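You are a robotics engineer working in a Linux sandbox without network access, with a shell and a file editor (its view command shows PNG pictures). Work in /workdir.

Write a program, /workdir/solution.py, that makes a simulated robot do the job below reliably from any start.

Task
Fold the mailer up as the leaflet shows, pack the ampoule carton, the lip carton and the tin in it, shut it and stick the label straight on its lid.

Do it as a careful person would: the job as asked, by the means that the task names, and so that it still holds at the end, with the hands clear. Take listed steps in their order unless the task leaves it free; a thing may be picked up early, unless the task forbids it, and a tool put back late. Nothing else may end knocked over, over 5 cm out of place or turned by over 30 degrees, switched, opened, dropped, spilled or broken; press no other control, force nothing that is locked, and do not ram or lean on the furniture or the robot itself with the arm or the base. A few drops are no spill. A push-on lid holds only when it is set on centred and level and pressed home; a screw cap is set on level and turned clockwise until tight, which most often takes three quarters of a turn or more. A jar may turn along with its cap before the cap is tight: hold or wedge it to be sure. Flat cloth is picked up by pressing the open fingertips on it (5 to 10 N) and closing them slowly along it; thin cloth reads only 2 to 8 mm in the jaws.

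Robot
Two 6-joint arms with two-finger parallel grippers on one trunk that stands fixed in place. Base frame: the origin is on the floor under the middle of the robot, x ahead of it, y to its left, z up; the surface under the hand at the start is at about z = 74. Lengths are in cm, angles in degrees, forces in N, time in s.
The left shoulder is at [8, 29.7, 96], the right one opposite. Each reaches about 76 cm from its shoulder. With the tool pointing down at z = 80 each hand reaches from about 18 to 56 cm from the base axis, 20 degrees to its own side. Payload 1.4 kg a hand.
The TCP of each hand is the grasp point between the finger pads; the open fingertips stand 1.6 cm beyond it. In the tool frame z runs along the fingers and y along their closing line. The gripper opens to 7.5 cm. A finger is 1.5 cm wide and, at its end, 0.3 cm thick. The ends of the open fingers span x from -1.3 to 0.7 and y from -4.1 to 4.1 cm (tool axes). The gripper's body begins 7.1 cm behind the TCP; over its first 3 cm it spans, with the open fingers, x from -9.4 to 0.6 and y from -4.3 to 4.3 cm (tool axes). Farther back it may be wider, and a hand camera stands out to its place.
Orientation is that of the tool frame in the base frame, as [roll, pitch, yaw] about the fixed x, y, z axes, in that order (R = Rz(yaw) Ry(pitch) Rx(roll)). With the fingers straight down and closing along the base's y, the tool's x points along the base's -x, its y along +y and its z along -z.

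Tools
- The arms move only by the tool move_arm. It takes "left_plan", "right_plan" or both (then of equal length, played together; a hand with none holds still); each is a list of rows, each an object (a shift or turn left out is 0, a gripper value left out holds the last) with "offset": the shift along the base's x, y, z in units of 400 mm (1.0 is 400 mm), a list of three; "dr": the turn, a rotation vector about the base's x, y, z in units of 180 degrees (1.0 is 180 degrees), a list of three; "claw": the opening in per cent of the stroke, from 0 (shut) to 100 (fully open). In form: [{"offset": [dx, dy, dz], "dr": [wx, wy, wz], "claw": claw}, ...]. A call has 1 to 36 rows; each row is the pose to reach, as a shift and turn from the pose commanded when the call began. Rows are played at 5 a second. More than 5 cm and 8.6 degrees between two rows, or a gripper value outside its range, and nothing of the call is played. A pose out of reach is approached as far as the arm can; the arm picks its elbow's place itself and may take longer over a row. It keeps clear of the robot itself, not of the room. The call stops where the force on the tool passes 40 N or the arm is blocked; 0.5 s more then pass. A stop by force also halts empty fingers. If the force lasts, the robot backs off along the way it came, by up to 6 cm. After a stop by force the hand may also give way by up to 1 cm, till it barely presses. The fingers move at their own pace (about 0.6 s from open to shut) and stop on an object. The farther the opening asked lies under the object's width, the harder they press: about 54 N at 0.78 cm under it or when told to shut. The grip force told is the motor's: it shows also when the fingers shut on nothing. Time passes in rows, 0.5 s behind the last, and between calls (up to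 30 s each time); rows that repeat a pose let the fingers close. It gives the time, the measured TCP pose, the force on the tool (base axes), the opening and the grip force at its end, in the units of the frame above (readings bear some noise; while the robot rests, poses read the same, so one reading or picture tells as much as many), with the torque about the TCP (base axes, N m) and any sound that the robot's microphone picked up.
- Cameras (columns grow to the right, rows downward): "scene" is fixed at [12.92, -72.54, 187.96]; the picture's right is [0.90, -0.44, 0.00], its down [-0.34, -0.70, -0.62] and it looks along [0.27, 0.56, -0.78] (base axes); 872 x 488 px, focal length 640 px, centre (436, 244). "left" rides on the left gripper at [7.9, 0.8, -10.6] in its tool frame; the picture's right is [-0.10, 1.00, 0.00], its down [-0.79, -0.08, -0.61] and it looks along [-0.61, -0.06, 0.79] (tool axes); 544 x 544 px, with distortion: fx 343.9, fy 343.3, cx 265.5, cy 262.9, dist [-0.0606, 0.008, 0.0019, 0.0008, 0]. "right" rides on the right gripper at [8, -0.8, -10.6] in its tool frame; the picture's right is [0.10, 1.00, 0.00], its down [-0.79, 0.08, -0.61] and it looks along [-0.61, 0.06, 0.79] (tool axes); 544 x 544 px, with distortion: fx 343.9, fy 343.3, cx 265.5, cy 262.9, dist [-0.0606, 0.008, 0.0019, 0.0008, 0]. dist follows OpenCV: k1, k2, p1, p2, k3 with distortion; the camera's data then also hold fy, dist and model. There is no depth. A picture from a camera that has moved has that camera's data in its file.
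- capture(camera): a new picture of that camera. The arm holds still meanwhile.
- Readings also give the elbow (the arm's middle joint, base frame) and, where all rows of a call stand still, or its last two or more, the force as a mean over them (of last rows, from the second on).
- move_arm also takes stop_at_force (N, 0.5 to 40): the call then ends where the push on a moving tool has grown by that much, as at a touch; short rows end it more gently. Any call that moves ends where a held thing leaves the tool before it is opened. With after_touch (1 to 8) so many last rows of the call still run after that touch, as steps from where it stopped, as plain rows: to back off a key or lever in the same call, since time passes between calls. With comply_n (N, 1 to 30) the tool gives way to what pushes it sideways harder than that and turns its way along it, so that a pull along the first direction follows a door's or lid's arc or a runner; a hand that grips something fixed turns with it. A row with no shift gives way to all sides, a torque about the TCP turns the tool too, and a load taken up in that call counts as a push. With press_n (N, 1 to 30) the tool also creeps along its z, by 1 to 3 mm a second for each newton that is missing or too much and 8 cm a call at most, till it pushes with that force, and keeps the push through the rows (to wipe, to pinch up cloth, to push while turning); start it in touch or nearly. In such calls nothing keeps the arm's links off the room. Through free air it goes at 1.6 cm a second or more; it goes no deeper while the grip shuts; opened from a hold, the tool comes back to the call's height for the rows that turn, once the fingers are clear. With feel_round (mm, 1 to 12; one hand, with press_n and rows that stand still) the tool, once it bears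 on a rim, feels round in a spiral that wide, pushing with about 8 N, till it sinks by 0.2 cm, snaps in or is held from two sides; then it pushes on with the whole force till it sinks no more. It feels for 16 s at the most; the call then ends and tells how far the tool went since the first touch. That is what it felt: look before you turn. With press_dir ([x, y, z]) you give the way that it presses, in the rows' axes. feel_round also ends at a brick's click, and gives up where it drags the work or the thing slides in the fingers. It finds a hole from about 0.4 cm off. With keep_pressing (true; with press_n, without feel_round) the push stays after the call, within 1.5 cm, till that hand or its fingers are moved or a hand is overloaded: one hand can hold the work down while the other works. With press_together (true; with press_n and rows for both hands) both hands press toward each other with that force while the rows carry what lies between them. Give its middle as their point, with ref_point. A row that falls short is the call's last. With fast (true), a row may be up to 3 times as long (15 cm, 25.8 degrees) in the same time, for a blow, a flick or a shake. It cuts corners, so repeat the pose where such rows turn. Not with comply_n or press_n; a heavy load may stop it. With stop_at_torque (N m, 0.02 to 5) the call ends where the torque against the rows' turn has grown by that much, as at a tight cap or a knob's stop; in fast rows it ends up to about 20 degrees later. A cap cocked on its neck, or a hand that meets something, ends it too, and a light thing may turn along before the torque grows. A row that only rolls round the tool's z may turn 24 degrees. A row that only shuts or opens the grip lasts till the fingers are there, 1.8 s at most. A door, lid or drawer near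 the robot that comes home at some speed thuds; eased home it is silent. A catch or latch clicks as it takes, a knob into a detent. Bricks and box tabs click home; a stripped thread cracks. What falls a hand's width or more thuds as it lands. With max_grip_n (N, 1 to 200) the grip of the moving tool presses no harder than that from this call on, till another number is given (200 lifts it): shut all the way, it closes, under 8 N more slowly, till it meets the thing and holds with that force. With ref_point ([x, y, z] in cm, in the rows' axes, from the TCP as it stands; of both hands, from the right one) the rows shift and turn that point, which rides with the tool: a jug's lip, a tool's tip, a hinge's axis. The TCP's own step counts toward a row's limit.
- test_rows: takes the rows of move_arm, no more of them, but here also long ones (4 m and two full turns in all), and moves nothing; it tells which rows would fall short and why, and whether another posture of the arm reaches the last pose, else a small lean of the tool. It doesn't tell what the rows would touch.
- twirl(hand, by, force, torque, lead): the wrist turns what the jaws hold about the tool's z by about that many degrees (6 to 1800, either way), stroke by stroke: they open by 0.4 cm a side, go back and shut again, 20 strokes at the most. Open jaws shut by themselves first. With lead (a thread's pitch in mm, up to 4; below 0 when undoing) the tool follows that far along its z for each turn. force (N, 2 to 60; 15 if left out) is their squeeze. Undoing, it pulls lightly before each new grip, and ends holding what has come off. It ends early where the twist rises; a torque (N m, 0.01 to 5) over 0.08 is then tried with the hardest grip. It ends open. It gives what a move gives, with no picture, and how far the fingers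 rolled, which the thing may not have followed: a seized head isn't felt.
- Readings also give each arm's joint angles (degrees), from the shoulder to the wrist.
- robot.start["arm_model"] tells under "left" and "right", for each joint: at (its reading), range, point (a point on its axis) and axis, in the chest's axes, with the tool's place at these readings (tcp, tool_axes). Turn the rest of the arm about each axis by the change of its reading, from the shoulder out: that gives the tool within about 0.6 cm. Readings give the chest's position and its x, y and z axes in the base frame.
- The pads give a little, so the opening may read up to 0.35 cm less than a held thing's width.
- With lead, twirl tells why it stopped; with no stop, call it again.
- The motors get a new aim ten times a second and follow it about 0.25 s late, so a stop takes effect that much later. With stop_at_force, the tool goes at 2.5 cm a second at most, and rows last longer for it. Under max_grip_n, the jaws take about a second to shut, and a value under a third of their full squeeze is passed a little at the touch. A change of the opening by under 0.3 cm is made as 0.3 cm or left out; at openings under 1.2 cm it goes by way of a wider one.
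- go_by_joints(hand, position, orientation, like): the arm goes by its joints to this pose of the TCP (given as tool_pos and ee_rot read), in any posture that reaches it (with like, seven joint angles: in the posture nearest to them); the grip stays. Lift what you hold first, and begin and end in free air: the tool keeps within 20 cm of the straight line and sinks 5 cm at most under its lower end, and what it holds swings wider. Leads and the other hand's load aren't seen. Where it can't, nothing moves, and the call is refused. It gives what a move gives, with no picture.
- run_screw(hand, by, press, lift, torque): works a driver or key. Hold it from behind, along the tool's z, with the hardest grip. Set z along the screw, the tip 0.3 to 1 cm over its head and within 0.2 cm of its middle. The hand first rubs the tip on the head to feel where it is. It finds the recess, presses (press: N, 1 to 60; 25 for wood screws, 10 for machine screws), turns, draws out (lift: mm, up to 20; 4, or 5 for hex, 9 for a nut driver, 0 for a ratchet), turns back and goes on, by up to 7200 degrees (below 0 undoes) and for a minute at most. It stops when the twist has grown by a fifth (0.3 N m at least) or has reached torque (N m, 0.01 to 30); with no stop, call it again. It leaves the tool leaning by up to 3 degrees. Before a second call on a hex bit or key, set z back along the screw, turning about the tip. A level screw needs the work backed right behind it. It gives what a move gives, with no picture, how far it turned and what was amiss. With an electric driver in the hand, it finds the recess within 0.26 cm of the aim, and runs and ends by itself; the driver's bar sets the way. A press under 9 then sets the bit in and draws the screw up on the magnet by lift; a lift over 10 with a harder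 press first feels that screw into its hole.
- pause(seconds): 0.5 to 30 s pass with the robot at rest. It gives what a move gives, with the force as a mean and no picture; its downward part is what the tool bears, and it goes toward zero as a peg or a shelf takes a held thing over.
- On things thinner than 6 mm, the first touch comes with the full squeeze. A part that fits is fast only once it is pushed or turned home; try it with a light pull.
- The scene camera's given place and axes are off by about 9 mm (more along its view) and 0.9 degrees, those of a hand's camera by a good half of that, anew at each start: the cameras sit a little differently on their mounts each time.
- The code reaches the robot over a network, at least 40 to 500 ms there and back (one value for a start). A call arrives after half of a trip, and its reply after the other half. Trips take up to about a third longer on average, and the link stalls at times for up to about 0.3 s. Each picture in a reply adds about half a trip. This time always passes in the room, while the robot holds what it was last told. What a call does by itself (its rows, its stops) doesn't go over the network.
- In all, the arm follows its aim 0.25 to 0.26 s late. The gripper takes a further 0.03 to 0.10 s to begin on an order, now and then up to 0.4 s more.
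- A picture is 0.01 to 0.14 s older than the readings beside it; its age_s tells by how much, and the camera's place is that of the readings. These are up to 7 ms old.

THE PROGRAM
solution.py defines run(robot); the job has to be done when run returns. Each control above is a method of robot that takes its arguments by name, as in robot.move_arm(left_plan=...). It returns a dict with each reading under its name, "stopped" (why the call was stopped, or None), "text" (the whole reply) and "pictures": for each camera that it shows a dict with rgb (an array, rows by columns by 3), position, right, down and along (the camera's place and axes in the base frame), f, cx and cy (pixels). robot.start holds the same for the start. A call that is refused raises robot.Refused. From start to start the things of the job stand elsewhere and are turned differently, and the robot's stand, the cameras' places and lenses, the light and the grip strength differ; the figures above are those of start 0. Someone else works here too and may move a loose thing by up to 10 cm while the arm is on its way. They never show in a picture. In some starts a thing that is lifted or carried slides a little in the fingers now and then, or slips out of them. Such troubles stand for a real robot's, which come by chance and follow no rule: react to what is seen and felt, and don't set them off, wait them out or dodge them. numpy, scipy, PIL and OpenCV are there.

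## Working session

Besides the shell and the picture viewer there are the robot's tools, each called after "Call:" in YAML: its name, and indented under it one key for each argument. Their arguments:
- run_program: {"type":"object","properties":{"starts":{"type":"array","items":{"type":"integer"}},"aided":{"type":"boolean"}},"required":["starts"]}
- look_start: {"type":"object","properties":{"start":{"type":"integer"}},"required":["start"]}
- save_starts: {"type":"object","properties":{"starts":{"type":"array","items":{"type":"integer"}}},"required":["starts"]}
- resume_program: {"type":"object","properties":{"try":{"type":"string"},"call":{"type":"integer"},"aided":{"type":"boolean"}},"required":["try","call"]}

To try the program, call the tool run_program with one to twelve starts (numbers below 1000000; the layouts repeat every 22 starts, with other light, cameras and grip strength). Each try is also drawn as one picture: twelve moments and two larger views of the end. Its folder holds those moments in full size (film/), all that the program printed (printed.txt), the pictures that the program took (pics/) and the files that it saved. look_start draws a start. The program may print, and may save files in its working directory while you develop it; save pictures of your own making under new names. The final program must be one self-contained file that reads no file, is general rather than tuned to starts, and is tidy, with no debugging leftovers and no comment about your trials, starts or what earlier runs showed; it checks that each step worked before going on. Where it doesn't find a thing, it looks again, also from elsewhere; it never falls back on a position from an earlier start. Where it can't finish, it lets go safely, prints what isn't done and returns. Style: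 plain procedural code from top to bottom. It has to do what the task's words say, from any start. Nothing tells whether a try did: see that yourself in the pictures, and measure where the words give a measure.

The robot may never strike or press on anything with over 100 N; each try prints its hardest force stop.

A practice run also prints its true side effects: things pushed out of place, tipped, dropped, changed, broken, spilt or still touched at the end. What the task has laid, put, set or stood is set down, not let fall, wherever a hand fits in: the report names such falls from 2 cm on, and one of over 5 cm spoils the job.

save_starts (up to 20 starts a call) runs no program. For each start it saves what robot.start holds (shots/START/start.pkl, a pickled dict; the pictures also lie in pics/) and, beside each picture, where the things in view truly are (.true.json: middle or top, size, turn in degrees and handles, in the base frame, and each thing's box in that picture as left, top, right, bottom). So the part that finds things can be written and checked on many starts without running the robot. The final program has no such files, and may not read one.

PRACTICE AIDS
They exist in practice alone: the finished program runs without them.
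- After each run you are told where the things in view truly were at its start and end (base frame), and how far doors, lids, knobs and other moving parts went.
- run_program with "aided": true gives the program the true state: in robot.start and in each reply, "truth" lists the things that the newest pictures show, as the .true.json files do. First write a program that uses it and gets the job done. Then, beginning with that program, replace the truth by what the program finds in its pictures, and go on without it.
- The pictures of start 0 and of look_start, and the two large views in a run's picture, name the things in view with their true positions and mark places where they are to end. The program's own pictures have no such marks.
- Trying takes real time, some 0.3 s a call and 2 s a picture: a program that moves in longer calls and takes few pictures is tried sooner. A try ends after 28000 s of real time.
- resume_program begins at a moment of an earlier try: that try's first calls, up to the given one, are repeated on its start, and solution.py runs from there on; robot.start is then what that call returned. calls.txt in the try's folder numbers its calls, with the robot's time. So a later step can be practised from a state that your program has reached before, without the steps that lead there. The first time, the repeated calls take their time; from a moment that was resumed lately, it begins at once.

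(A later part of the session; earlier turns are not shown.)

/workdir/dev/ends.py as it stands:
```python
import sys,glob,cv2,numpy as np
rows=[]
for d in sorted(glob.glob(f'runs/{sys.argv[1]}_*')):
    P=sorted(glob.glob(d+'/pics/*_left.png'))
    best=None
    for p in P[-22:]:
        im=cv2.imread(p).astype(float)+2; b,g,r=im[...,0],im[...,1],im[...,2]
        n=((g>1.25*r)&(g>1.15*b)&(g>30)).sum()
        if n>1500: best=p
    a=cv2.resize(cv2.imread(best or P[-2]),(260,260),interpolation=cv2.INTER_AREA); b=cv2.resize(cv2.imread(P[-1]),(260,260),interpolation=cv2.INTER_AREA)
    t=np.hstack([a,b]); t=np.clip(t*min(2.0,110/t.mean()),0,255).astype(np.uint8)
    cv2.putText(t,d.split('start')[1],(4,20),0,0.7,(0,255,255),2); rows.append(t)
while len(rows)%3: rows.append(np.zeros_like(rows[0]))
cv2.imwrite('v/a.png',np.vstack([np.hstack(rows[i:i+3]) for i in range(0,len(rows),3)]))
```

View /workdir/v/a.png

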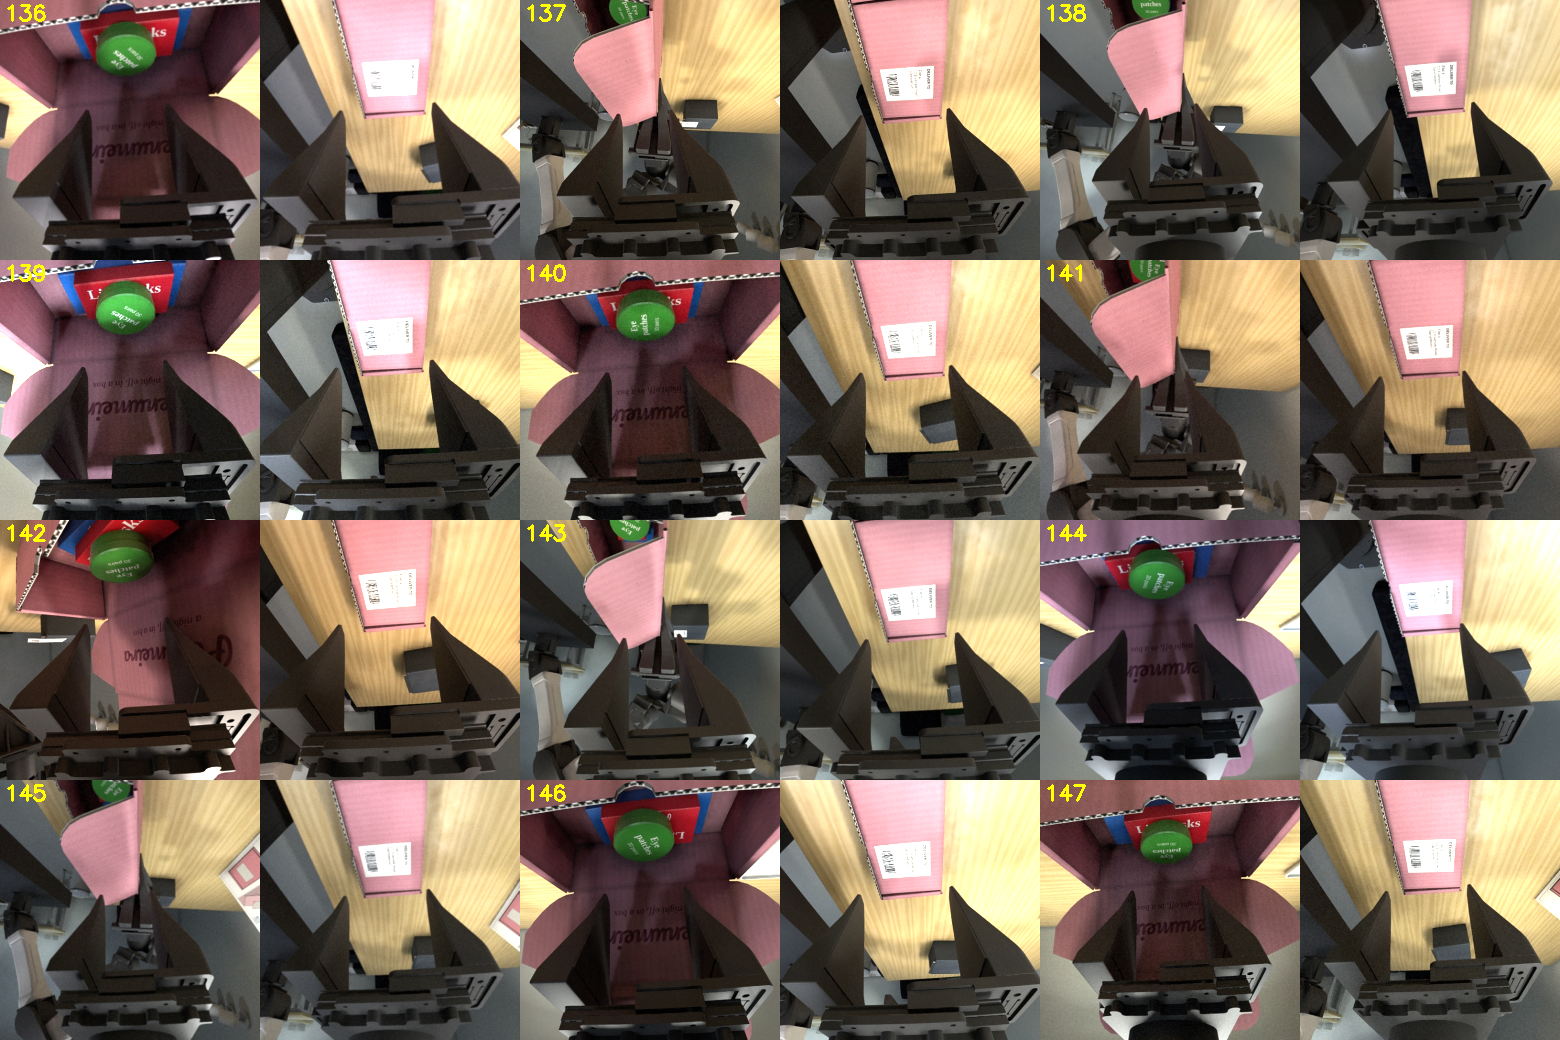

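```bash
cd /workdir && python3 - <<'E'
import glob,cv2,numpy as np
rows=[]
for k in (137,138,141,143,145):
    P=sorted(glob.glob(f'runs/088_start{k}/pics/*_left.png')); best=None
    for p in P[-22:]:
        im=cv2.imread(p).astype(float)+2; b,g,r=im[...,0],im[...,1],im[...,2]
        n=((g>1.25*r)&(g>1.15*b)&(g>30)).sum(); m=((b>1.6*r)&(b>1.15*g)&(b>30)).sum()
        if n>4000 and m>300: best=p
    t=cv2.resize(cv2.imread(best),(300,300),interpolation=cv2.INTER_AREA); t=np.clip(t*min(2.0,90/t.mean()),0,255).astype(np.uint8)
    cv2.putText(t,str(k),(4,20),0,0.7,(0,255,255),2); rows.append(t)
cv2.imwrite('v/a.png',np.hstack(rows))
E
```

```text
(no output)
```

View /workdir/v/a.png

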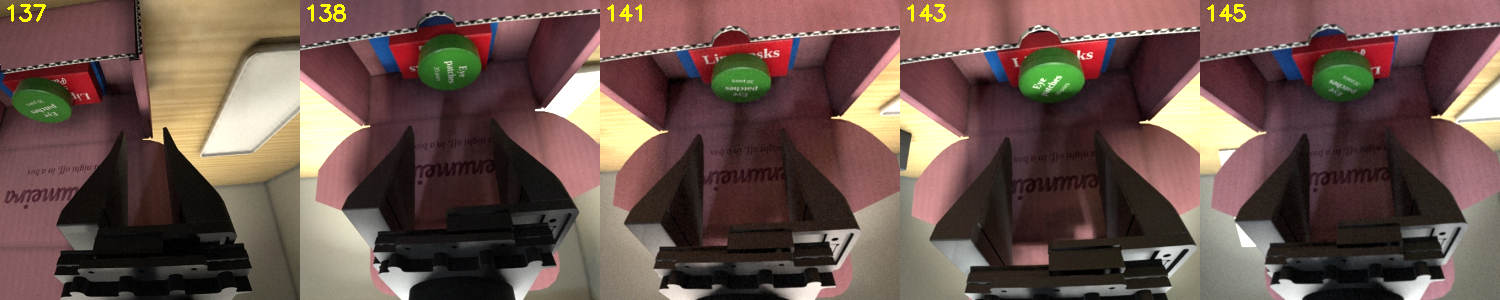

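```bash
cd /workdir; cat src/10_arm.py
```

```text
"""Folds the mailer, packs the three goods in it, shuts it and sticks the label on its lid.

Lengths are in cm, angles in degrees and forces in N. Places on the mailer are given as
(u, v, z): u along the floor to the right, v toward the lid, z above the table. A hand's
strokes are written as for the right hand, and mirrored in u for the left.
"""
import re
from collections import namedtuple
from itertools import dropwhile, product
from types import SimpleNamespace

import cv2
import numpy as np
from scipy.optimize import least_squares
from scipy.spatial import cKDTree
from scipy.spatial.transform import Rotation

HANDS = ('left', 'right')
OTHER = {'left': 'right', 'right': 'left'}
OUTWARD = {'left': -1, 'right': 1}
TABLE = 74.0
X, Y, Z = np.eye(3)
S = SimpleNamespace()


class Failed(Exception):
    """A step that could not be done."""


# ---------------------------------------------------------------- geometry

def about(axis, degrees):
    return Rotation.from_rotvec(np.multiply.outer(degrees, axis), degrees=True).as_matrix()


def turn_between(a, b):
    """The rotation vector, in degrees, that takes orientation a to b."""
    return Rotation.from_matrix(b @ np.swapaxes(a, -1, -2)).as_rotvec(degrees=True)


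def turned(vector):
    return Rotation.from_rotvec(vector, degrees=True).as_matrix()


def cos_sin(degrees):
    return np.cos(np.radians(degrees)), np.sin(np.radians(degrees))


def wrap(degrees, period=360):
    return (degrees + period / 2) % period - period / 2


def length(vectors):
    return np.linalg.norm(vectors, axis=-1)


# ---------------------------------------------------------------- the arms

LIMITS = np.array([[-148, 173], [-88, 118], [22, 175], [-88, 88], [2, 178], [-118, 118]], float)
STIFFNESS = np.array([80, 80, 80, 10, 10, 10.0])
JOINT_FRICTION = np.array([0.3, 0.9, 0.55, 0.45, 0.4, 0.4])
TOOL_DOWN = np.diag([-1.0, 1.0, -1.0])
FINGERTIP = 1.6
WRIST_TO_TIP = np.array([4.4, 0, 16.63 + FINGERTIP])
FULL_GAP, PALM, MOST_STRAIN = 7.5, 8.7, 19.5
BEAM, SHOULDER_RADIUS = (16.3, 88.7), 6.5


def row_of_balls(link, first, last, radius, count):
    return [(link, *centre, radius) for centre in np.linspace(first, last, count)]


# Link (upper arm, forearm, wrist, hand), centre in that link's frame and radius.
ARM_BALLS = np.array(
    row_of_balls(0, (0, 0, 13), (0, 0, 26.4), 4.2, 3)
    + row_of_balls(1, (0, 0, 0), (2.3, 0, 6), 5.5, 2)
    + row_of_balls(1, (4, 0, 7), (21, 0, 5), 3.2, 6)
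    + row_of_balls(1, (24.6, 0, 6), (24.6, 0, 6), 4.6, 1)
    + row_of_balls(1, (26.5, -4, 6), (26.5, 4, 6), 1.6, 2)
    + row_of_balls(2, (8, -2, 1), (8, -2, 1), 2.2, 1)
    + row_of_balls(2, (0.4, 0, 6), (4.5, 0, 2.6), 2.9, 3)
    + row_of_balls(2, (5, 0, 0), (7.2, 0, -1.2), 2.8, 2)
    + row_of_balls(2, (7.5, 0, 1), (7.5, 0, 2.4), 2.6, 2)
    + row_of_balls(3, (-4.4, 0, -19.6), (-4.4, 0, -13.6), 3.0, 3)
    + row_of_balls(3, (-8, -2.9, -10.2), (-0.8, -2.9, -10.2), 1.6, 4)
    + row_of_balls(3, (-8, 2.9, -10.2), (-0.8, 2.9, -10.2), 1.6, 4)
    + row_of_balls(3, (-8, 0, -10.2), (-0.8, 0, -10.2), 1.6, 2)
    + row_of_balls(3, (1, 0, -13.1), (6, 0, -13.1), 1.2, 3)
    + row_of_balls(3, (8.5, 0, -13), (8.5, 0, -13), 2.2, 1))
# A finger and its link as balls: centre from the fingertip, and radius.
FINGER_BALLS = np.array([(0, 0.15, -0.5, 0.5), (-0.4, 0.3, -2, 0.7), (0, 0.5, -4, 0.7), (-2.3, 0.5, -4, 0.7),
                         (-0.2, 0.8, -6.6, 0.9), (-2.2, 0.8, -6.6, 0.9), (-4.2, 0.8, -6.6, 0.9), (-4.2, 3.1, -8, 0.8)])

NO_LOAD = np.zeros((0, 4))
# An arm's error: the offsets of its six joints, and a shift and a turn of the fingertips in the base frame.
NO_ERROR = np.zeros(12)

# A waypoint: the middle between the fingertips, the tool's axes, the push and the opening.
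Way = namedtuple('Way', 'p R push gap')


def shoulder(hand):
    return np.array([6, -30.0 * OUTWARD[hand], 96])


def joints_for(hand, p, R):
    """Joint angles for stacks of fingertip poses; an elbow angle of zero marks those out of reach."""
    side = -OUTWARD[hand]
    wrist = p - R @ WRIST_TO_TIP - shoulder(hand)
    azimuth = np.degrees(np.arctan2(wrist[:, 1], wrist[:, 0]))
    pitch, roll, spin = Rotation.from_matrix(about(Z, -azimuth) @ R @ TOOL_DOWN).as_euler('YXZ', degrees=True).T
    out = length(wrist[:, :2]) - 2 + 7.4 * cos_sin(pitch)[1]
    up = wrist[:, 2] + 7.4 * cos_sin(pitch)[0]
    upper, fore = 26.4, np.hypot(24.5, 6)
    cosine = (out ** 2 + up ** 2 - upper ** 2 - fore ** 2) / (2 * upper * fore)
    bend = np.arccos(np.clip(cosine, -1, 1))
    second = np.degrees(np.arctan2(out, up) - np.arctan2(fore * np.sin(bend), upper + fore * np.cos(bend)))
    third = np.degrees(bend + np.arctan2(6, 24.5)) - 100 * np.maximum(cosine - 1, 0)
    fourth = pitch - second - third + 180
    return np.column_stack([-side * azimuth, second, third, fourth, 90 + side * roll, side * spin])


def link_frames(hand, q, error):
    """Origins and axes of the upper arm, the forearm, the wrist and the fingertips."""
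    side, q = -OUTWARD[hand], q + error[:6]
    swing = about(Z, -side * q[:, 0])
    upper = swing @ about(Y, q[:, 1])
    fore = upper @ about(Y, q[:, 2] - 90)
    wrist = fore @ about(Y, q[:, 3] - 90)
    tool = wrist @ about(X, side * (q[:, 4] - 90)) @ about(Z, side * q[:, 5]) @ TOOL_DOWN
    root = shoulder(hand) + error[6:9] + swing @ [2, 0, 0]
    elbow = root + upper @ [0, 0, 26.4]
    joint = elbow + fore @ [24.5, 0, 6] + wrist @ [0, 0, -7.4]
    origins = np.stack([root, elbow, joint, joint + tool @ WRIST_TO_TIP], 1)
    return origins, np.stack([upper, fore, wrist, turned(error[9:]) @ tool], 1)


def tip_poses(hand, q, error=NO_ERROR):
    origins, axes = link_frames(hand, q, error)
    return origins[:, 3], axes[:, 3]


def joints_of(hand, ways, error=NO_ERROR):
    p, R = np.array([w.p for w in ways]), np.array([w.R for w in ways])
    return joints_for(hand, p - error[6:9], turned(-error[9:]) @ R) - error[:6]


def as_true(hand, way):
    """Where the fingertips truly are when they read like this."""
    p, R = tip_poses(hand, joints_of(hand, [way]), S.error[hand])
    return way._replace(p=p[0], R=R[0])


def as_read(hand, way):
    p, R = tip_poses(hand, joints_of(hand, [way], S.error[hand]))
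    return way._replace(p=p[0], R=R[0])


def yielding(hand, q):
    """By how many degrees each joint gives way to one newton on the hand, along each axis."""
    def point(joints):
        p, R = tip_poses(hand, joints)
        return p - S.bears_at[hand] * R[:, :, 2]
    levers = np.stack([point(q + nudge) - point(q) for nudge in 0.01 * np.eye(6)], 1) / np.radians(0.01) / 100
    return np.degrees(levers / STIFFNESS[:, None])


def loaded_joints(hand, ways):
    """The waypoints' joint angles, those to command so that the soft joints give their push, and the strain of that.

    An arm that trails its command by too much is stopped as blocked, so a push is cut down to what the arm can give.
    """
    q, push = joints_of(hand, ways, S.error[hand]), np.array([w.push for w in ways])
    if not push.any():
        return q, q, 0.0
    give = np.einsum('njk,nk->nj', yielding(hand, q), push)
    (p, R), (pushed, bent) = tip_poses(hand, q), tip_poses(hand, q + give)
    strain = np.maximum(length(turn_between(R, bent)), 1.47 * length(pushed - p))
    return q, q + give * (MOST_STRAIN / np.maximum(strain, MOST_STRAIN))[:, None], strain.max()


def limit_margin(q):
    return min((q - LIMITS[:, 0]).min(), (LIMITS[:, 1] - q).min())


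def arm_balls(hand, q, gaps, error):
    """Centres (row, ball, xyz) and radii of the balls that fill the arm, then its fingers, then what they hold."""
    origins, axes = link_frames(hand, q, error)
    link = ARM_BALLS[:, 0].astype(int)
    centres = [origins[:, link] + np.einsum('nbij,bj->nbi', axes[:, link], ARM_BALLS[:, 1:4])]
    for side in (-1, 1):
        local = (FINGER_BALLS[:, :3] + np.multiply.outer(gaps, Y / 2)[:, None]) * (1, side, 1)
        centres.append(origins[:, 3:] + np.einsum('nij,nbj->nbi', axes[:, 3], local))
    load = S.load[hand]
    centres.append(origins[:, 3:] + np.einsum('nij,bj->nbi', axes[:, 3], load[:, :3]))
    return np.concatenate(centres, 1), np.r_[ARM_BALLS[:, 4], FINGER_BALLS[:, 3], FINGER_BALLS[:, 3], load[:, 3]]


def between(a, b, share):
    return Way(a.p + share * (b.p - a.p), turned(share * turn_between(a.R, b.R)) @ a.R,
               a.push + share * (b.push - a.push), a.gap + share * (b.gap - a.gap))


def steps_between(a, b, cm, degrees):
    return max(1, int(np.ceil(max(length(b.p - a.p) / cm, length(turn_between(a.R, b.R)) / degrees,
                                  length(b.push - a.push) / 8, abs(b.gap - a.gap) / (1.2 * cm)))))


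def filled(plans, cm, degrees):
    """The hands' waypoints with steps between them, in equal number for each hand."""
    dense = {hand: [ways[0]] for hand, ways in plans.items()}
    for k in range(1, len(next(iter(plans.values())))):
        count = max(steps_between(ways[k - 1], ways[k], cm, degrees) for ways in plans.values())
        for hand, ways in plans.items():
            dense[hand] += [between(ways[k - 1], ways[k], (i + 1) / count) for i in range(count)]
    return dense


# ---------------------------------------------------------------- moving

def reading(hand):
    """The fingertips' pose as the robot reads it."""
    R = Rotation.from_euler('xyz', S.reply[hand + '_ee_rot'], degrees=True).as_matrix()
    return Way(S.reply[hand + '_tool_pos'] + FINGERTIP * R[:, 2], R, np.zeros(3), S.reply[hand + '_finger_gap'])


def felt(hand):
    """The push of the fingertips, from how far the joints lag behind their command."""
    now, sent = joints_of(hand, [reading(hand), S.sent[hand]])
    return np.linalg.lstsq(yielding(hand, now[None])[0], sent - now - S.lead[hand] * JOINT_FRICTION)[0]


def stay(hand):
    """The hand is to stay where it has got to, without pushing."""
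    S.aim[hand], S.lead[hand] = as_true(hand, reading(hand))._replace(gap=S.sent[hand].gap), np.zeros(6)


def commands(hand, ways):
    """Poses to command for these waypoints, ahead of them by the load and by the joints' friction."""
    q = loaded_joints(hand, ways)[1]
    if limit_margin(q[1:]) < -3:
        raise Failed(f'the {hand} hand cannot reach a place')
    leads = [S.lead[hand]]
    for step in np.diff(q, axis=0):
        leads.append(np.clip(leads[-1] + step / 0.25, -1, 1))
    S.lead[hand] = leads[-1]
    q = np.clip(q + np.array(leads) * JOINT_FRICTION, LIMITS[:, 0] + 0.5, LIMITS[:, 1] - 0.5)
    poses = [Way(p, R, np.zeros(3), w.gap) for p, R, w in zip(*tip_poses(hand, q), ways)]
    return [S.sent[hand]] + poses[1:]


def row_for(origin, way):
    shift = way.p - origin.p - FINGERTIP * (way.R[:, 2] - origin.R[:, 2])
    return {'offset': (shift / 40).tolist(), 'dr': (turn_between(origin.R, way.R) / 180).tolist(),
            'claw': float(np.clip(100 * way.gap / FULL_GAP, 0, 100))}


def shortfalls():
    """For each hand that fell short in the last call: the row, and by how many centimetres and degrees."""
    pattern = r'(left|right) hand out of reach.*?row (\d+).*?short by ([\d.]+) cm and ([\d.]+)'
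    found = re.findall(pattern, S.reply['text'])
    return {hand: (int(row), float(cm), float(degrees)) for hand, row, cm, degrees in found}


def cut_short(last, row, cm, degrees):
    """The pose that a hand was sent to in place of a row that it could not take."""
    step = row_for(last, row)
    size, miss = max((40 * length(step['offset']), cm), (18 * length(step['dr']), degrees / 10))
    return between(last, row, max(1 - miss / max(size, 0.01), 0))._replace(gap=row.gap)


def move(plans, cm=3.5, degrees=7, settle=1, carrying=False, **options):
    """Takes the hands through their waypoints together. Tells whether they got there.

    Card that slides off a finger, a jolt or a row that falls a little short also ends a call. The hands then go on,
    unless a thing that is being carried may be lost.
    """
    dense = filled({hand: [S.aim[hand], *ways] for hand, ways in plans.items()}, cm, degrees)
    rows = {hand: commands(hand, ways) for hand, ways in dense.items()}
    rows = {hand: ways + ways[-1:] * settle for hand, ways in rows.items()}
    patience = 8
    while len(rows[next(iter(rows))]) > 1:
        rows = filled({hand: [S.sent[hand], *ways[1:]] for hand, ways in rows.items()}, 4.6, 8.3)
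        S.reply = S.robot.move_arm(**{hand + '_plan': [row_for(ways[0], w) for w in ways[1:37]]
                                      for hand, ways in rows.items()}, **options)
        S.clicks += S.reply['text'].count('click')
        stopped, short = S.reply['stopped'] or '', shortfalls()
        played = min([36, len(rows[next(iter(rows))]) - 1] + [row for row, _, _ in short.values()])
        if stopped:
            row = re.search(r'row (\d+)', stopped)
            played = max(int(row[1]) - 2, 0) if row else 0
            setback = 1 if 'left the tool' in stopped else 3 if 'force' in stopped else 5
            patience -= 9 if carrying or not row else setback
            rows = {hand: rows.get(hand, [S.sent[hand]] * len(rows[next(iter(rows))])) for hand in HANDS}
            S.sent = {hand: reading(hand)._replace(gap=rows[hand][played + 1].gap) for hand in HANDS}
            gently = filled({hand: [S.sent[hand], rows[hand][played + 1]] for hand in HANDS}, 1.2, 4)
            rows = {hand: ways[:played] + gently[hand] + ways[played + 2:] for hand, ways in rows.items()}
        else:
            S.sent.update({hand: ways[played] for hand, ways in rows.items()})
            for hand, (_, short_cm, short_degrees) in short.items():
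                S.sent[hand] = cut_short(*rows[hand][played - 1:played + 1], short_cm, short_degrees)
                patience -= 9 if short_cm > 3.5 or short_degrees > 9 else 0.3 + 0.5 * short_cm
        if patience < 0:
            S.wariness = min(S.wariness + 0.6 * bool(short), 1.2)
            for hand in rows:
                stay(hand)
            return False
        rows = {hand: ways[played:] for hand, ways in rows.items()}
    S.aim.update({hand: ways[-1] for hand, ways in plans.items()})
    return True


def together(plans, cm=1.2, **options):
    if not move(plans, cm, **options):
        raise Failed('a hand was stopped on its way')


def stroke(hand, ways, cm=1.2, **options):
    together({hand: ways}, cm, **options)


def grip(hand, gap, force=200, wait=0):
    stroke(hand, [S.aim[hand]._replace(gap=gap)], cm=FULL_GAP, settle=1 + round(5 * wait), max_grip_n=force)


def true_up(hand):
    """In free air a hand rests where it is sent. If it does not, a row was cut short, and the command is put right."""
    p, R = tip_poses(hand, joints_of(hand, [reading(hand)]) + S.lead[hand] * JOINT_FRICTION)
    if length(p[0] - S.sent[hand].p) > 0.6 or length(turn_between(R[0], S.sent[hand].R)) > 2.5:
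        S.sent[hand] = S.sent[hand]._replace(p=p[0], R=R[0])
        stroke(hand, [S.aim[hand]])


def forget_load(hand):
    S.held.pop(hand, None)
    S.load[hand] = NO_LOAD


def shifted(way, shift):
    return way._replace(p=way.p + shift, push=np.zeros(3))
```

```bash
cd /workdir && cat src/40_fold.py
```

```text
# ---------------------------------------------------------------- laying the blank straight

BEST_X = 38.5
# Inner corners of the blank that face each other, with room for a fingertip of the left and of the right hand.
FACING_CORNERS = [[(15.7, -6.25, 0), (-15.7, 6.25, 0)], [(9.35, 23.45, 0), (-15.7, -6.25, 0)],
                  [(9.35, 23.45, 0), (0, -12, 0)]]
CORNER_PAIRS = np.array([np.multiply(pair, (side, 1, 1))[::order]
                         for side, order, pair in product((1, -1), (1, -1), FACING_CORNERS)])


def cramped(pose, room, us, vs):
    return max(room - room_at(placed(pose, [*product(us, vs, [0])])).min(), 0)


def far_off(pose, hand, place, most):
    return max(length((at(hand, (*place, 0), TOOL_DOWN, pose=pose).p - shoulder(hand))[:2]) - most, 0)


def too_near(pose, least, us, v):
    """By how much these places lie too near the robot's body."""
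    return max(least - placed(pose, [(u, v, 0) for u in us])[:, 0].min(), 0)


def wrung(pose, hand, place, R):
    """By how much a hand that works in this posture comes too near its joints' limits, or stretches its arm."""
    q = joints_of(hand, [at(hand, place, R, pose=pose)], S.error[hand])
    return max(12 - limit_margin(q), 0) ** 2 / 7 + 0.25 * max(50 - q[0, 2], 0)


def nearer_hand(pose):
    return 'right' if pose[1] < 0 else 'left'


def askew(pose):
    return 0.5 * abs(pose[0] - BEST_X) + 0.15 * abs(pose[1]) + 0.15 * abs(pose[2] + 90)


# Costs for a pose of the mailer that leaves too little room for a piece of work, or puts it out of reach.

def unfit_for_front_wall(pose):
    """The blank lies either with room for a finger before the wall, or with the wall over the table's edge."""
    x, hand = max(S.edge + (8.5 if S.edge >= 29.5 else 15.2), BEST_X), nearer_hand(pose)
    return (3 * max(abs(pose[0] - x) - 0.3, 0) + 2 * max(BEST_X - 0.5 - pose[0], 0)
            + 0.7 * max(abs(wrap(pose[2] + 90)) - 1, 0) + far_off(pose, OTHER[hand], (4, 4), 49)
            + far_off(pose, hand, (0, -8), 45) + 2 * max(2 - blank_room(pose), 0))


def unfit_for_front_ears(pose):
    return 3 * too_near(pose, 31, (-EAR_U, EAR_U), -6) + 2 * cramped(pose, 2, (-16, 16, 22), (-11, -6))


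def unfit_for_back_ears(pose):
    return (3 * cramped(pose, 3, (-17, 18, 24), (5, 12))
            + sum(2 * far_off(pose, hand, (16, 8.5), 50) + 2 * far_off(pose, hand, (4, 4), 53) for hand in HANDS))


def unfit_for_left_wall(pose):
    return (3 * cramped(pose, 5, [-FLAP_U], (-3, 0, 3)) + 3 * far_off(pose, 'right', (EAR_U, 10.5), 46.5)
            + 2 * far_off(pose, 'left', (3, 0), 52) + 3 * too_near(pose, 36.5, (-26, -FLOOR_U), 0)
            + wrung(pose, 'left', (9, ROLL_V, 7), tool(63, ROLL_TILT)))


def unfit_for_right_wall(pose):
    return (3 * cramped(pose, 4, (26, 31, 36), (-5, 0, 5, 9)) + 2 * far_off(pose, 'left', (3, 0), 47)
            + 2 * far_off(pose, 'right', (FLOOR_U, 3), 50) + 3 * too_near(pose, 36.5, (-FLOOR_U, 26), 0)
            + wrung(pose, 'right', (9, ROLL_V, 7), tool(63, ROLL_TILT)))


def unfit_for_lid(pose):
    postures = [(hand, (19, 8.5, 15.5), tool(60, spin=90)) for hand in HANDS]
    postures += [('right', (6, 9, 27), tool(52, spin=90)), ('left', (2, 5.5, 22), about(X, -8) @ tool(35, spin=90))]
    return (0.8 * max(35 - abs(S.places['label'][1] - pose[1]), 0) + 3 * too_near(pose, 36.5, (-FLOOR_U, FLOOR_U), 0)
            + sum(wrung(pose, *posture) for posture in postures))


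def blank_room(pose):
    return room_at(placed(pose, BLANK_OUTLINE)).min()


def next_pose(goal):
    """Where the next drag should take the blank: nearer to the goal, clear of the other things, on the table."""
    turn = wrap(goal[2] - S.mailer[2])
    goal = np.r_[goal[:2], S.mailer[2] + turn]
    rooms = [blank_room(pose) for pose in np.linspace(S.mailer, goal, 6)]
    if abs(turn) <= 15 or abs(turn) <= 50 and min(rooms) > min(rooms[0], rooms[-1], 2.5) - 1:
        return goal
    turn /= max(np.ceil(abs(turn) / 48), 2)

    def cost(pose):
        total = 0.2 * length(pose[:2] - goal[:2]) + 0.2 * awkwardness(drag_tracks(CORNER_PAIRS, pose)).min()
        for passed in [*np.linspace(S.mailer, pose, 5)[1:], pose + (0, 0, 0.35 * turn)]:
            nearest = placed(passed, BLANK_OUTLINE)[:, 0].min()
            total += 0.5 * max(5.5 - blank_room(passed), 0) ** 2 + max(S.edge - 9 - nearest, 0) + max(11 - nearest, 0)
        return total
    shifts = np.arange(-12.5, 12.6, 1.25)
    return min(map(np.array, product(goal[0] + shifts, goal[1] + shifts, [S.mailer[2] + turn])), key=cost)


def drag_tracks(pairs, target):
    """The ways of these pairs of corners over the table, by step, pair and hand."""
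    return np.array([placed(pose, pairs) for pose in np.linspace(S.mailer, target, 6)])


def awkwardness(tracks):
    reach = np.maximum(length(tracks[..., :2] - [(37, 14), (37, -14)]) - 5, 0) ** 2 / 10
    off_table = np.maximum(max(S.edge + 2.5, 23.5) - tracks[..., 0], 0)
    blocked = np.maximum(4 - room_at(tracks.reshape(-1, 3)), 0).reshape(reach.shape)
    blocked = blocked + np.maximum(17 - length(tracks[..., :2] - S.places['feeder'][:2]), 0)
    crossed = np.maximum(12 - (tracks[..., 0, 1] - tracks[..., 1, 1]), 0)
    return (reach + 9 * off_table + 3 * blocked).max(0).sum(1) + 3 * crossed.max(0)


def drag_ways(hand, pair, target, lean, forward, yaw):
    """A shut finger comes down beside the blank, slides into a corner and takes it along, against the other hand."""
    R, k = tool(lean, forward, yaw), HANDS.index(hand)
    tracks, mirrored = drag_tracks(pair, target), about(Z, -90) * (OUTWARD[hand], 1, 0)
    first, last = (placed(pose, pair[k] + 1.1 * np.sign(pair[k])) for pose in (S.mailer, target))
    ahead, across = np.gradient(tracks[:, k], axis=0) @ mirrored, (tracks[:, 1 - k] - tracks[:, k]) @ mirrored
    squeezes = 4.5 * across / length(across)[:, None] - 4 * Z
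    pushes = squeezes + 2 * ahead / np.maximum(length(ahead), 0.15)[:, None]
    steps = [(first, 9, 0 * Z), (first, 1.5, 0 * Z), (first, 0, 0 * Z), (first, 0, -4 * Z),
             (tracks[0, k], 0, squeezes[0]), *((p, 0, push) for p, push in zip(tracks[:, k], pushes)),
             (tracks[-1, k], 0, squeezes[-1]), (last, 0.2, 0 * Z), (last, 1, 0 * Z)]
    return [at(hand, (0, 0, dip(R) + z), R, push=push, pose=(*p[:2], -90)) for p, z, push in steps]


def plan_drag(pair, target):
    """A drag's trouble, its aim and the hands' postures. It aims a little too far, for the fingers' play."""
    target = target + (target - S.mailer) / max(length(placed(target, pair) - placed(S.mailer, pair)).mean(), 0.5)
    postures, cloud, other, cost = {}, obstacles(), None, 0
    for hand in HANDS:
        postures[hand], least = least_trouble(
            hand, lambda **posture: drag_ways(hand, pair, target, **posture), cloud, other,
            lean=(5, 12, -3, 20), forward=(5, 12, -3, 20, -10, 28), yaw=(0, 20, 40, 70, -35))
        other, cost = swept(hand, drag_ways(hand, pair, target, **postures[hand])), cost + least
    return cost, target, postures


def drag(target):
    """The hands slide the flat blank toward the target by two inner corners. Tells the pose it should have now."""
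    pairs = CORNER_PAIRS[(CORNER_PAIRS[..., 0] != 0).all(1) | (edge_height('front wall') < 0.8)]
    drags = [(pair, S.mailer + share * (target - S.mailer), 25 * (1 - share))
             for pair, share in product(pairs, (1, 0.6))]
    pair, wanted, _ = cheapest(drags, lambda drag: awkwardness(drag_tracks(drag[0][None], drag[1]))[0] + drag[2],
                               lambda drag: 2 * max(plan_drag(*drag[:2])[0] - 7, 0), 6)[0]
    cost, target, postures = plan_drag(pair, wanted)
    if cost >= 1000:
        raise Failed('the hands find no way to move the blank')
    arrive({hand: drag_ways(hand, pair, target, **postures[hand])[0] for hand in HANDS})
    for hand in HANDS:
        look(hand)
    plans = {hand: drag_ways(hand, pair, target, **postures[hand]) for hand in HANDS}
    together({hand: ways[:2] for hand, ways in plans.items()}, 3, settle=0)
    together({hand: ways[2:4] for hand, ways in plans.items()}, 0.6, settle=0)
    if move({hand: ways[4:] for hand, ways in plans.items()}, 1.0, settle=0):
        S.mailer = target
    together({hand: [shifted(S.aim[hand], 9 * Z)] for hand in HANDS}, 3, settle=0)
    return wanted


def lay_straight():
    def unfit(pose):
        return unfit_for_front_wall(pose) + 0.3 * (unfit_for_back_ears(pose) + unfit_for_left_wall(pose) + askew(pose))
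    goal = min(map(np.array, product(np.arange(36, 50, 0.5), np.arange(-22, 22), [-90])), key=unfit)
    shortfall = np.zeros(3)
    for tries in range(9):
        if unfit_for_front_wall(S.mailer) < unfit_for_front_wall(goal) + 2.5 + 0.5 * tries:
            return
        target = drag(next_pose(goal) + shortfall) - shortfall
        if not find_mailer([picture(hand) for hand in HANDS]) and not find_mailer(look_from(LOOKOUTS[1:2])):
            raise Failed('the blank was lost from sight')
        shortfall[:2] = np.clip(shortfall + 0.7 * (target - S.mailer), -2.2, 2.2)[:2]
    raise Failed('the blank could not be laid straight')


# ---------------------------------------------------------------- creasing flaps that lie on the table

def hold_down(hand, places, avoid, sweeps=(), push=(0, 0, -21), tight=False):
    """Presses the mailer on the table with the shut fingers, out of the way of the other hand's waypoints.

    Where that is tight, only the hand's pressing pose is kept out of their way, but by a wider berth.
    """
    def make(place, lean, forward, turn):
        R = tool(lean, forward, *turn)
        return [at(hand, (*place, z + CARD + dip(R)), R, push=share * np.array(push))
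                for z, share in ((9, 0), (1.8, 0), (-0.1, 0), (-0.1, 1))]
    chosen = choose(hand, lambda **choice: make(**choice)[3 * tight:], obstacles(sweeps=sweeps),
                    swept(OTHER[hand], avoid, 1.5 * tight),
                    place=places, lean=(20, 30, 10, 40, 48), forward=(10, 0, 20, -10, -20),
                    turn=((0, 0), (0, 45), (0, 90), (0, 20), (-25, 0), (25, 0), (25, 90), (-50, 0)))
    arrive({hand: make(**chosen)[0], OTHER[hand]: avoid[0]})
    look(hand)
    ways = make(**chosen)
    stroke(hand, ways[:2], cm=3, settle=0)
    stroke(hand, ways[2:], cm=0.7)


def let_go(hand):
    here = S.aim[hand]
    stroke(hand, [shifted(here, 0.3 * Z), shifted(here, 8.5 * Z)], cm=2.5, settle=0)


# The height of an edge that a finger can get under.
RAISED = 1.5
# A flap that lies on the table: a point of its hinge, the way it runs from there and how far.
Flap = namedtuple('Flap', 'hinge runs span')


def round_hinge(flap, angle, radius, behind=0.45, lowest=0.5):
    """The place just behind the flap's outer face at this angle and distance from its hinge."""
    c, s = cos_sin(angle)
    place = flap.hinge + flap.runs * (radius * c + behind * s)
    return place + Z * max(CARD / 2 + radius * s - behind * c, lowest)


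def leaning(flap, R, lean):
    return about(np.cross(flap.runs, Z), -lean) @ R


def pry_ways(hand, flap, R, floor=0.0, edge=0.0):
    """The upright finger meets the table beside the flap, pushes on its edge and lifts it by friction."""
    def beside(out, z, inward=0, down=0):
        return at(hand, flap.hinge + flap.runs * (flap.span + 0.3 + out) + z * Z, R,
                  push=-inward * flap.runs - down * Z)
    lift = []
    for angle in np.linspace(0, 48, 4):
        c, s = cos_sin(angle)
        place = flap.hinge + flap.runs * (0.3 + edge + flap.span * c) + Z * (floor + 0.3 + flap.span * s)
        lift.append(at(hand, place, R, push=-7.5 * (c * flap.runs + 0.3 * s * Z)))
    return SimpleNamespace(over=[beside(1.3, 9), beside(1.3, 3)],
                           touch=[beside(1.3, dip(R)), beside(1.3, dip(R) - 0.1, down=6)],
                           push=[beside(1.3, floor, 2, 4), beside(0, floor, 10, 4), beside(0, floor, 7.5, 3)],
                           lift=lift,
                           leave=[beside(0.5, 0.75 * flap.span + 0.5), beside(1.8, 0.6 * flap.span)])


def joined(parts):
    return [way for ways in vars(parts).values() for way in ways]


def pry(hand, flap, R, misses):
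    """After each miss the finger bears down a little more, so as not to ride up on the flap."""
    ways = pry_ways(hand, flap, R)
    stroke(hand, ways.over[1:] + ways.touch, cm=0.8)
    floor = tip_on_mailer(hand)[2] - 0.12 * misses
    stroke(hand, pry_ways(hand, flap, R, floor).push, cm=0.6)
    edge = np.clip((tip_on_mailer(hand) - flap.hinge) @ flap.runs - flap.span - 0.3, -0.8, 0.8)
    ways = pry_ways(hand, flap, R, floor, edge)
    stroke(hand, ways.lift, cm=1.6, settle=0)
    stroke(hand, ways.leave + ways.over[1:], cm=2)


def plan_pry(hand, name, flap, postures, other=None):
    return choose(hand, lambda R: joined(pry_ways(hand, flap, R)), obstacles(without=[name]), other, R=postures)['R']


def pry_up(hand, name, flap, postures, hold_places, then=(), sweeps=()):
    """Lifts a flap's edge while the other hand holds the blank down, clear also of the waypoints that follow."""
    R = plan_pry(hand, name, flap, postures)
    hold_down(OTHER[hand], hold_places, [*joined(pry_ways(hand, flap, R)), *then], sweeps)
    stroke(hand, pry_ways(hand, flap, R).over, cm=3)
    look(hand, spread=STILL)
    for misses in range(5):
        if edge_height(name) < RAISED:
            pry(hand, flap, R, misses)
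            look(hand, {name: (S.folds[name], 16)})
    if edge_height(name) < RAISED:
        raise Failed(f'the {name} did not come off the table')


def scoop_ways(hand, flap, R, leans):
    """The leaning finger gets under the raised edge and carries the flap round its hinge until it lies flat."""
    def way(angle, distance, push=(0, 0, 0)):
        tilted = leaning(flap, R, np.interp(angle, (0, 70), leans))
        return at(hand, round_hinge(flap, angle, distance, lowest=dip(tilted) + 0.15), tilted, push=push)
    span, radius = flap.span, 3.5
    return SimpleNamespace(
        enter=[way(30, span + 3), way(0, span + 1.5), way(0, span - 0.6), way(20, span - 0.9), way(40, span - 1.4)],
        carry=[way(angle, radius) for angle in np.linspace(60, 172, 8)] + [way(175, radius, -4 * Z)],
        leave=[way(150, radius), way(120, radius), way(95, radius + 0.5), way(72, span + 0.5), way(62, span + 4)])


# From this angle on the shut fingers can get under the front wall.
PRIED = 26
# Ways to pry up the front wall: the push, and the hand's lean, yaw and forward tilt at first, rocked and lifting.
ROCKING = (8.5, (-3, 14, 8), (28, 14, 8), (28, -4, 20))
WIDE_ROCKING = (9, (-3, 24, 3), (30, 24, 3), (30, -4, 20))
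RUBBING = (11, (0, 0, 2), (8, 0, 2), (8, 0, 2))


def front_wall_pry_ways(hand, u, manner=ROCKING, floor=0.0, edge=0.0):
    """The pad of one open finger meets the wall's edge. Rocked on its corner, the finger becomes a ramp under it."""
    def way(radius, z, inward, down, posture, gap=6):
        lean, yaw, forward = posture
        R = about(Z, -yaw) @ about(X, forward) @ tool(lean, spin=90)
        place = (u + 0.55 * (1 - cos_sin(lean)[0]), -FLOOR_V - radius, z + 0.5 * abs(R[2, 0]))
        return at(hand, place, R, gap, inward * Y - down * Z, finger=-Y)
    push, first, rocked, ramp = manner
    lift = [way(edge + WALL * c - 0.1, floor - 0.7 + WALL * s, push * (1 - 0.45 * s), -2 * s, ramp, 6 - 3 * s)
            for c, s in map(cos_sin, range(14, 71, 14))]
    return SimpleNamespace(
        over=[way(8.2, 9, 0, 0, rocked), way(8.2, 3, 0, 0, rocked), way(8.2, 1.2, 0, 0, first)],
        touch=[way(8.2, 0.1, 0, 0, first), way(8.2, 0, 0, 6, first)],
        push=[way(8.2, floor, 2, 4, first), way(6.9, floor, push + 1, 4, first), way(6.9, floor, push, 4, first)],
        rock=[way(WALL + edge, floor, push, 3, posture) for posture in (rocked, ramp)],
        under=[way(8.2, 0.9, 0, 0, ramp), way(6.9, 0.8, 2, 0, ramp)], lift=lift,
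        leave=[way(5, 7, 0, 0, ramp, 3.2), way(8.2, 9, 0, 0, rocked)])


def pry_front_wall(hand, u, manner):
    ways = front_wall_pry_ways(hand, u, manner)
    raised = S.folds['front wall'] > 14
    if raised:
        stroke(hand, ways.over[:2] + ways.under, cm=1.8)
    else:
        stroke(hand, ways.over, cm=3, settle=0)
        stroke(hand, ways.touch, cm=0.7)
        floor = tip_on_mailer(hand)[2] - ways.touch[1].p[2] + TABLE
        stroke(hand, front_wall_pry_ways(hand, u, manner, floor).push, cm=0.6)
        edge = np.clip((S.aim[hand].p - as_true(hand, reading(hand)).p) @ about(Z, S.mailer[2])[:, 1], -0.8, 0.8)
        ways = front_wall_pry_ways(hand, u, manner, floor, edge)
        stroke(hand, ways.rock, settle=0)
    stroke(hand, ways.lift[:2], settle=0)
    if raised or felt(hand) @ ways.lift[1].push > 2 * length(ways.lift[1].push):
        stroke(hand, ways.lift[2:], settle=0)
    stroke(hand, ways.leave, cm=2)


def front_wall_fold_ways(hand, u, lean, forward):
    """The shut fingers carry the raised wall over nearly onto the floor, so that it springs back to upright."""
    def way(angle, radius=5.0, force=0.0):
        c, s = cos_sin(angle)
        place = round_hinge(Flap(np.array([u, -FLOOR_V, 0]), -Y, WALL), angle, radius)
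        return at(hand, place, tool(lean, np.interp(radius, (5, 8), (28, forward)), spin=90),
                  push=force * (s * Y + c * Z))
    return SimpleNamespace(
        enter=[way(50, 12), way(20, 8.5), way(15, 6.5), way(40, 5.8, 3)],
        carry=[way(angle, force=angle / 20) for angle in (60, 80, 100, 120, 140, 158, 171)] + [way(171, force=13)],
        leave=[way(171, force=6), way(150, force=4), way(120, force=2), way(95), way(80), way(70, 8), way(70, 11)])


def fold_front_wall():
    """The nearer hand works beside the wall's notch. The other holds the floor down, short of the slots at its end."""
    parts = S.unsure = ['front wall', 'left front ear', 'right front ear']
    if S.folds['front wall'] < PRIED:
        lay_straight()
    hand = nearer_hand(S.mailer)
    u = min((-2.4, -3.5, -4.8), key=lambda u: abs(at(hand, (u, 0, 0), TOOL_DOWN).p[1] + OUTWARD[hand]))
    chosen = choose(hand, lambda **choice: joined(front_wall_fold_ways(hand, **choice)), obstacles(without=parts), None,
                    u=(2.1 if u > -3 else -3.6,), lean=(28, 20), forward=(18, 10, 3))
    path = [way for manner in (ROCKING, WIDE_ROCKING) for way in joined(front_wall_pry_ways(hand, u, manner))]
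    path += joined(front_wall_fold_ways(hand, **chosen))
    hold_down(OTHER[hand], [(min(5 - u, 8.0), 3)], path, [{'front wall': angle} for angle in (75, 130, 165)],
              (0, -4, -22), tight=True)
    look(hand)
    for manner in (ROCKING, WIDE_ROCKING, RUBBING, ROCKING, RUBBING):
        if S.folds['front wall'] < PRIED and abs(wrap(S.mailer[2] + 90)) < 15:
            pry_front_wall(hand, u, manner)
            look(hand, {'front wall': (S.folds['front wall'], 15, 33)})
    if S.folds['front wall'] < PRIED:
        raise Failed('the front wall did not come off the table')
    ways = front_wall_fold_ways(hand, **chosen)
    stroke(hand, ways.enter[:2], cm=2.5, settle=0)
    stroke(hand, ways.enter[2:] + ways.carry, settle=4)
    stroke(hand, ways.leave, cm=1.6)
    look(hand, {'front wall': (60, 88), 'left front ear': (-38,), 'right front ear': (-38,)})
    let_go(OTHER[hand])
```

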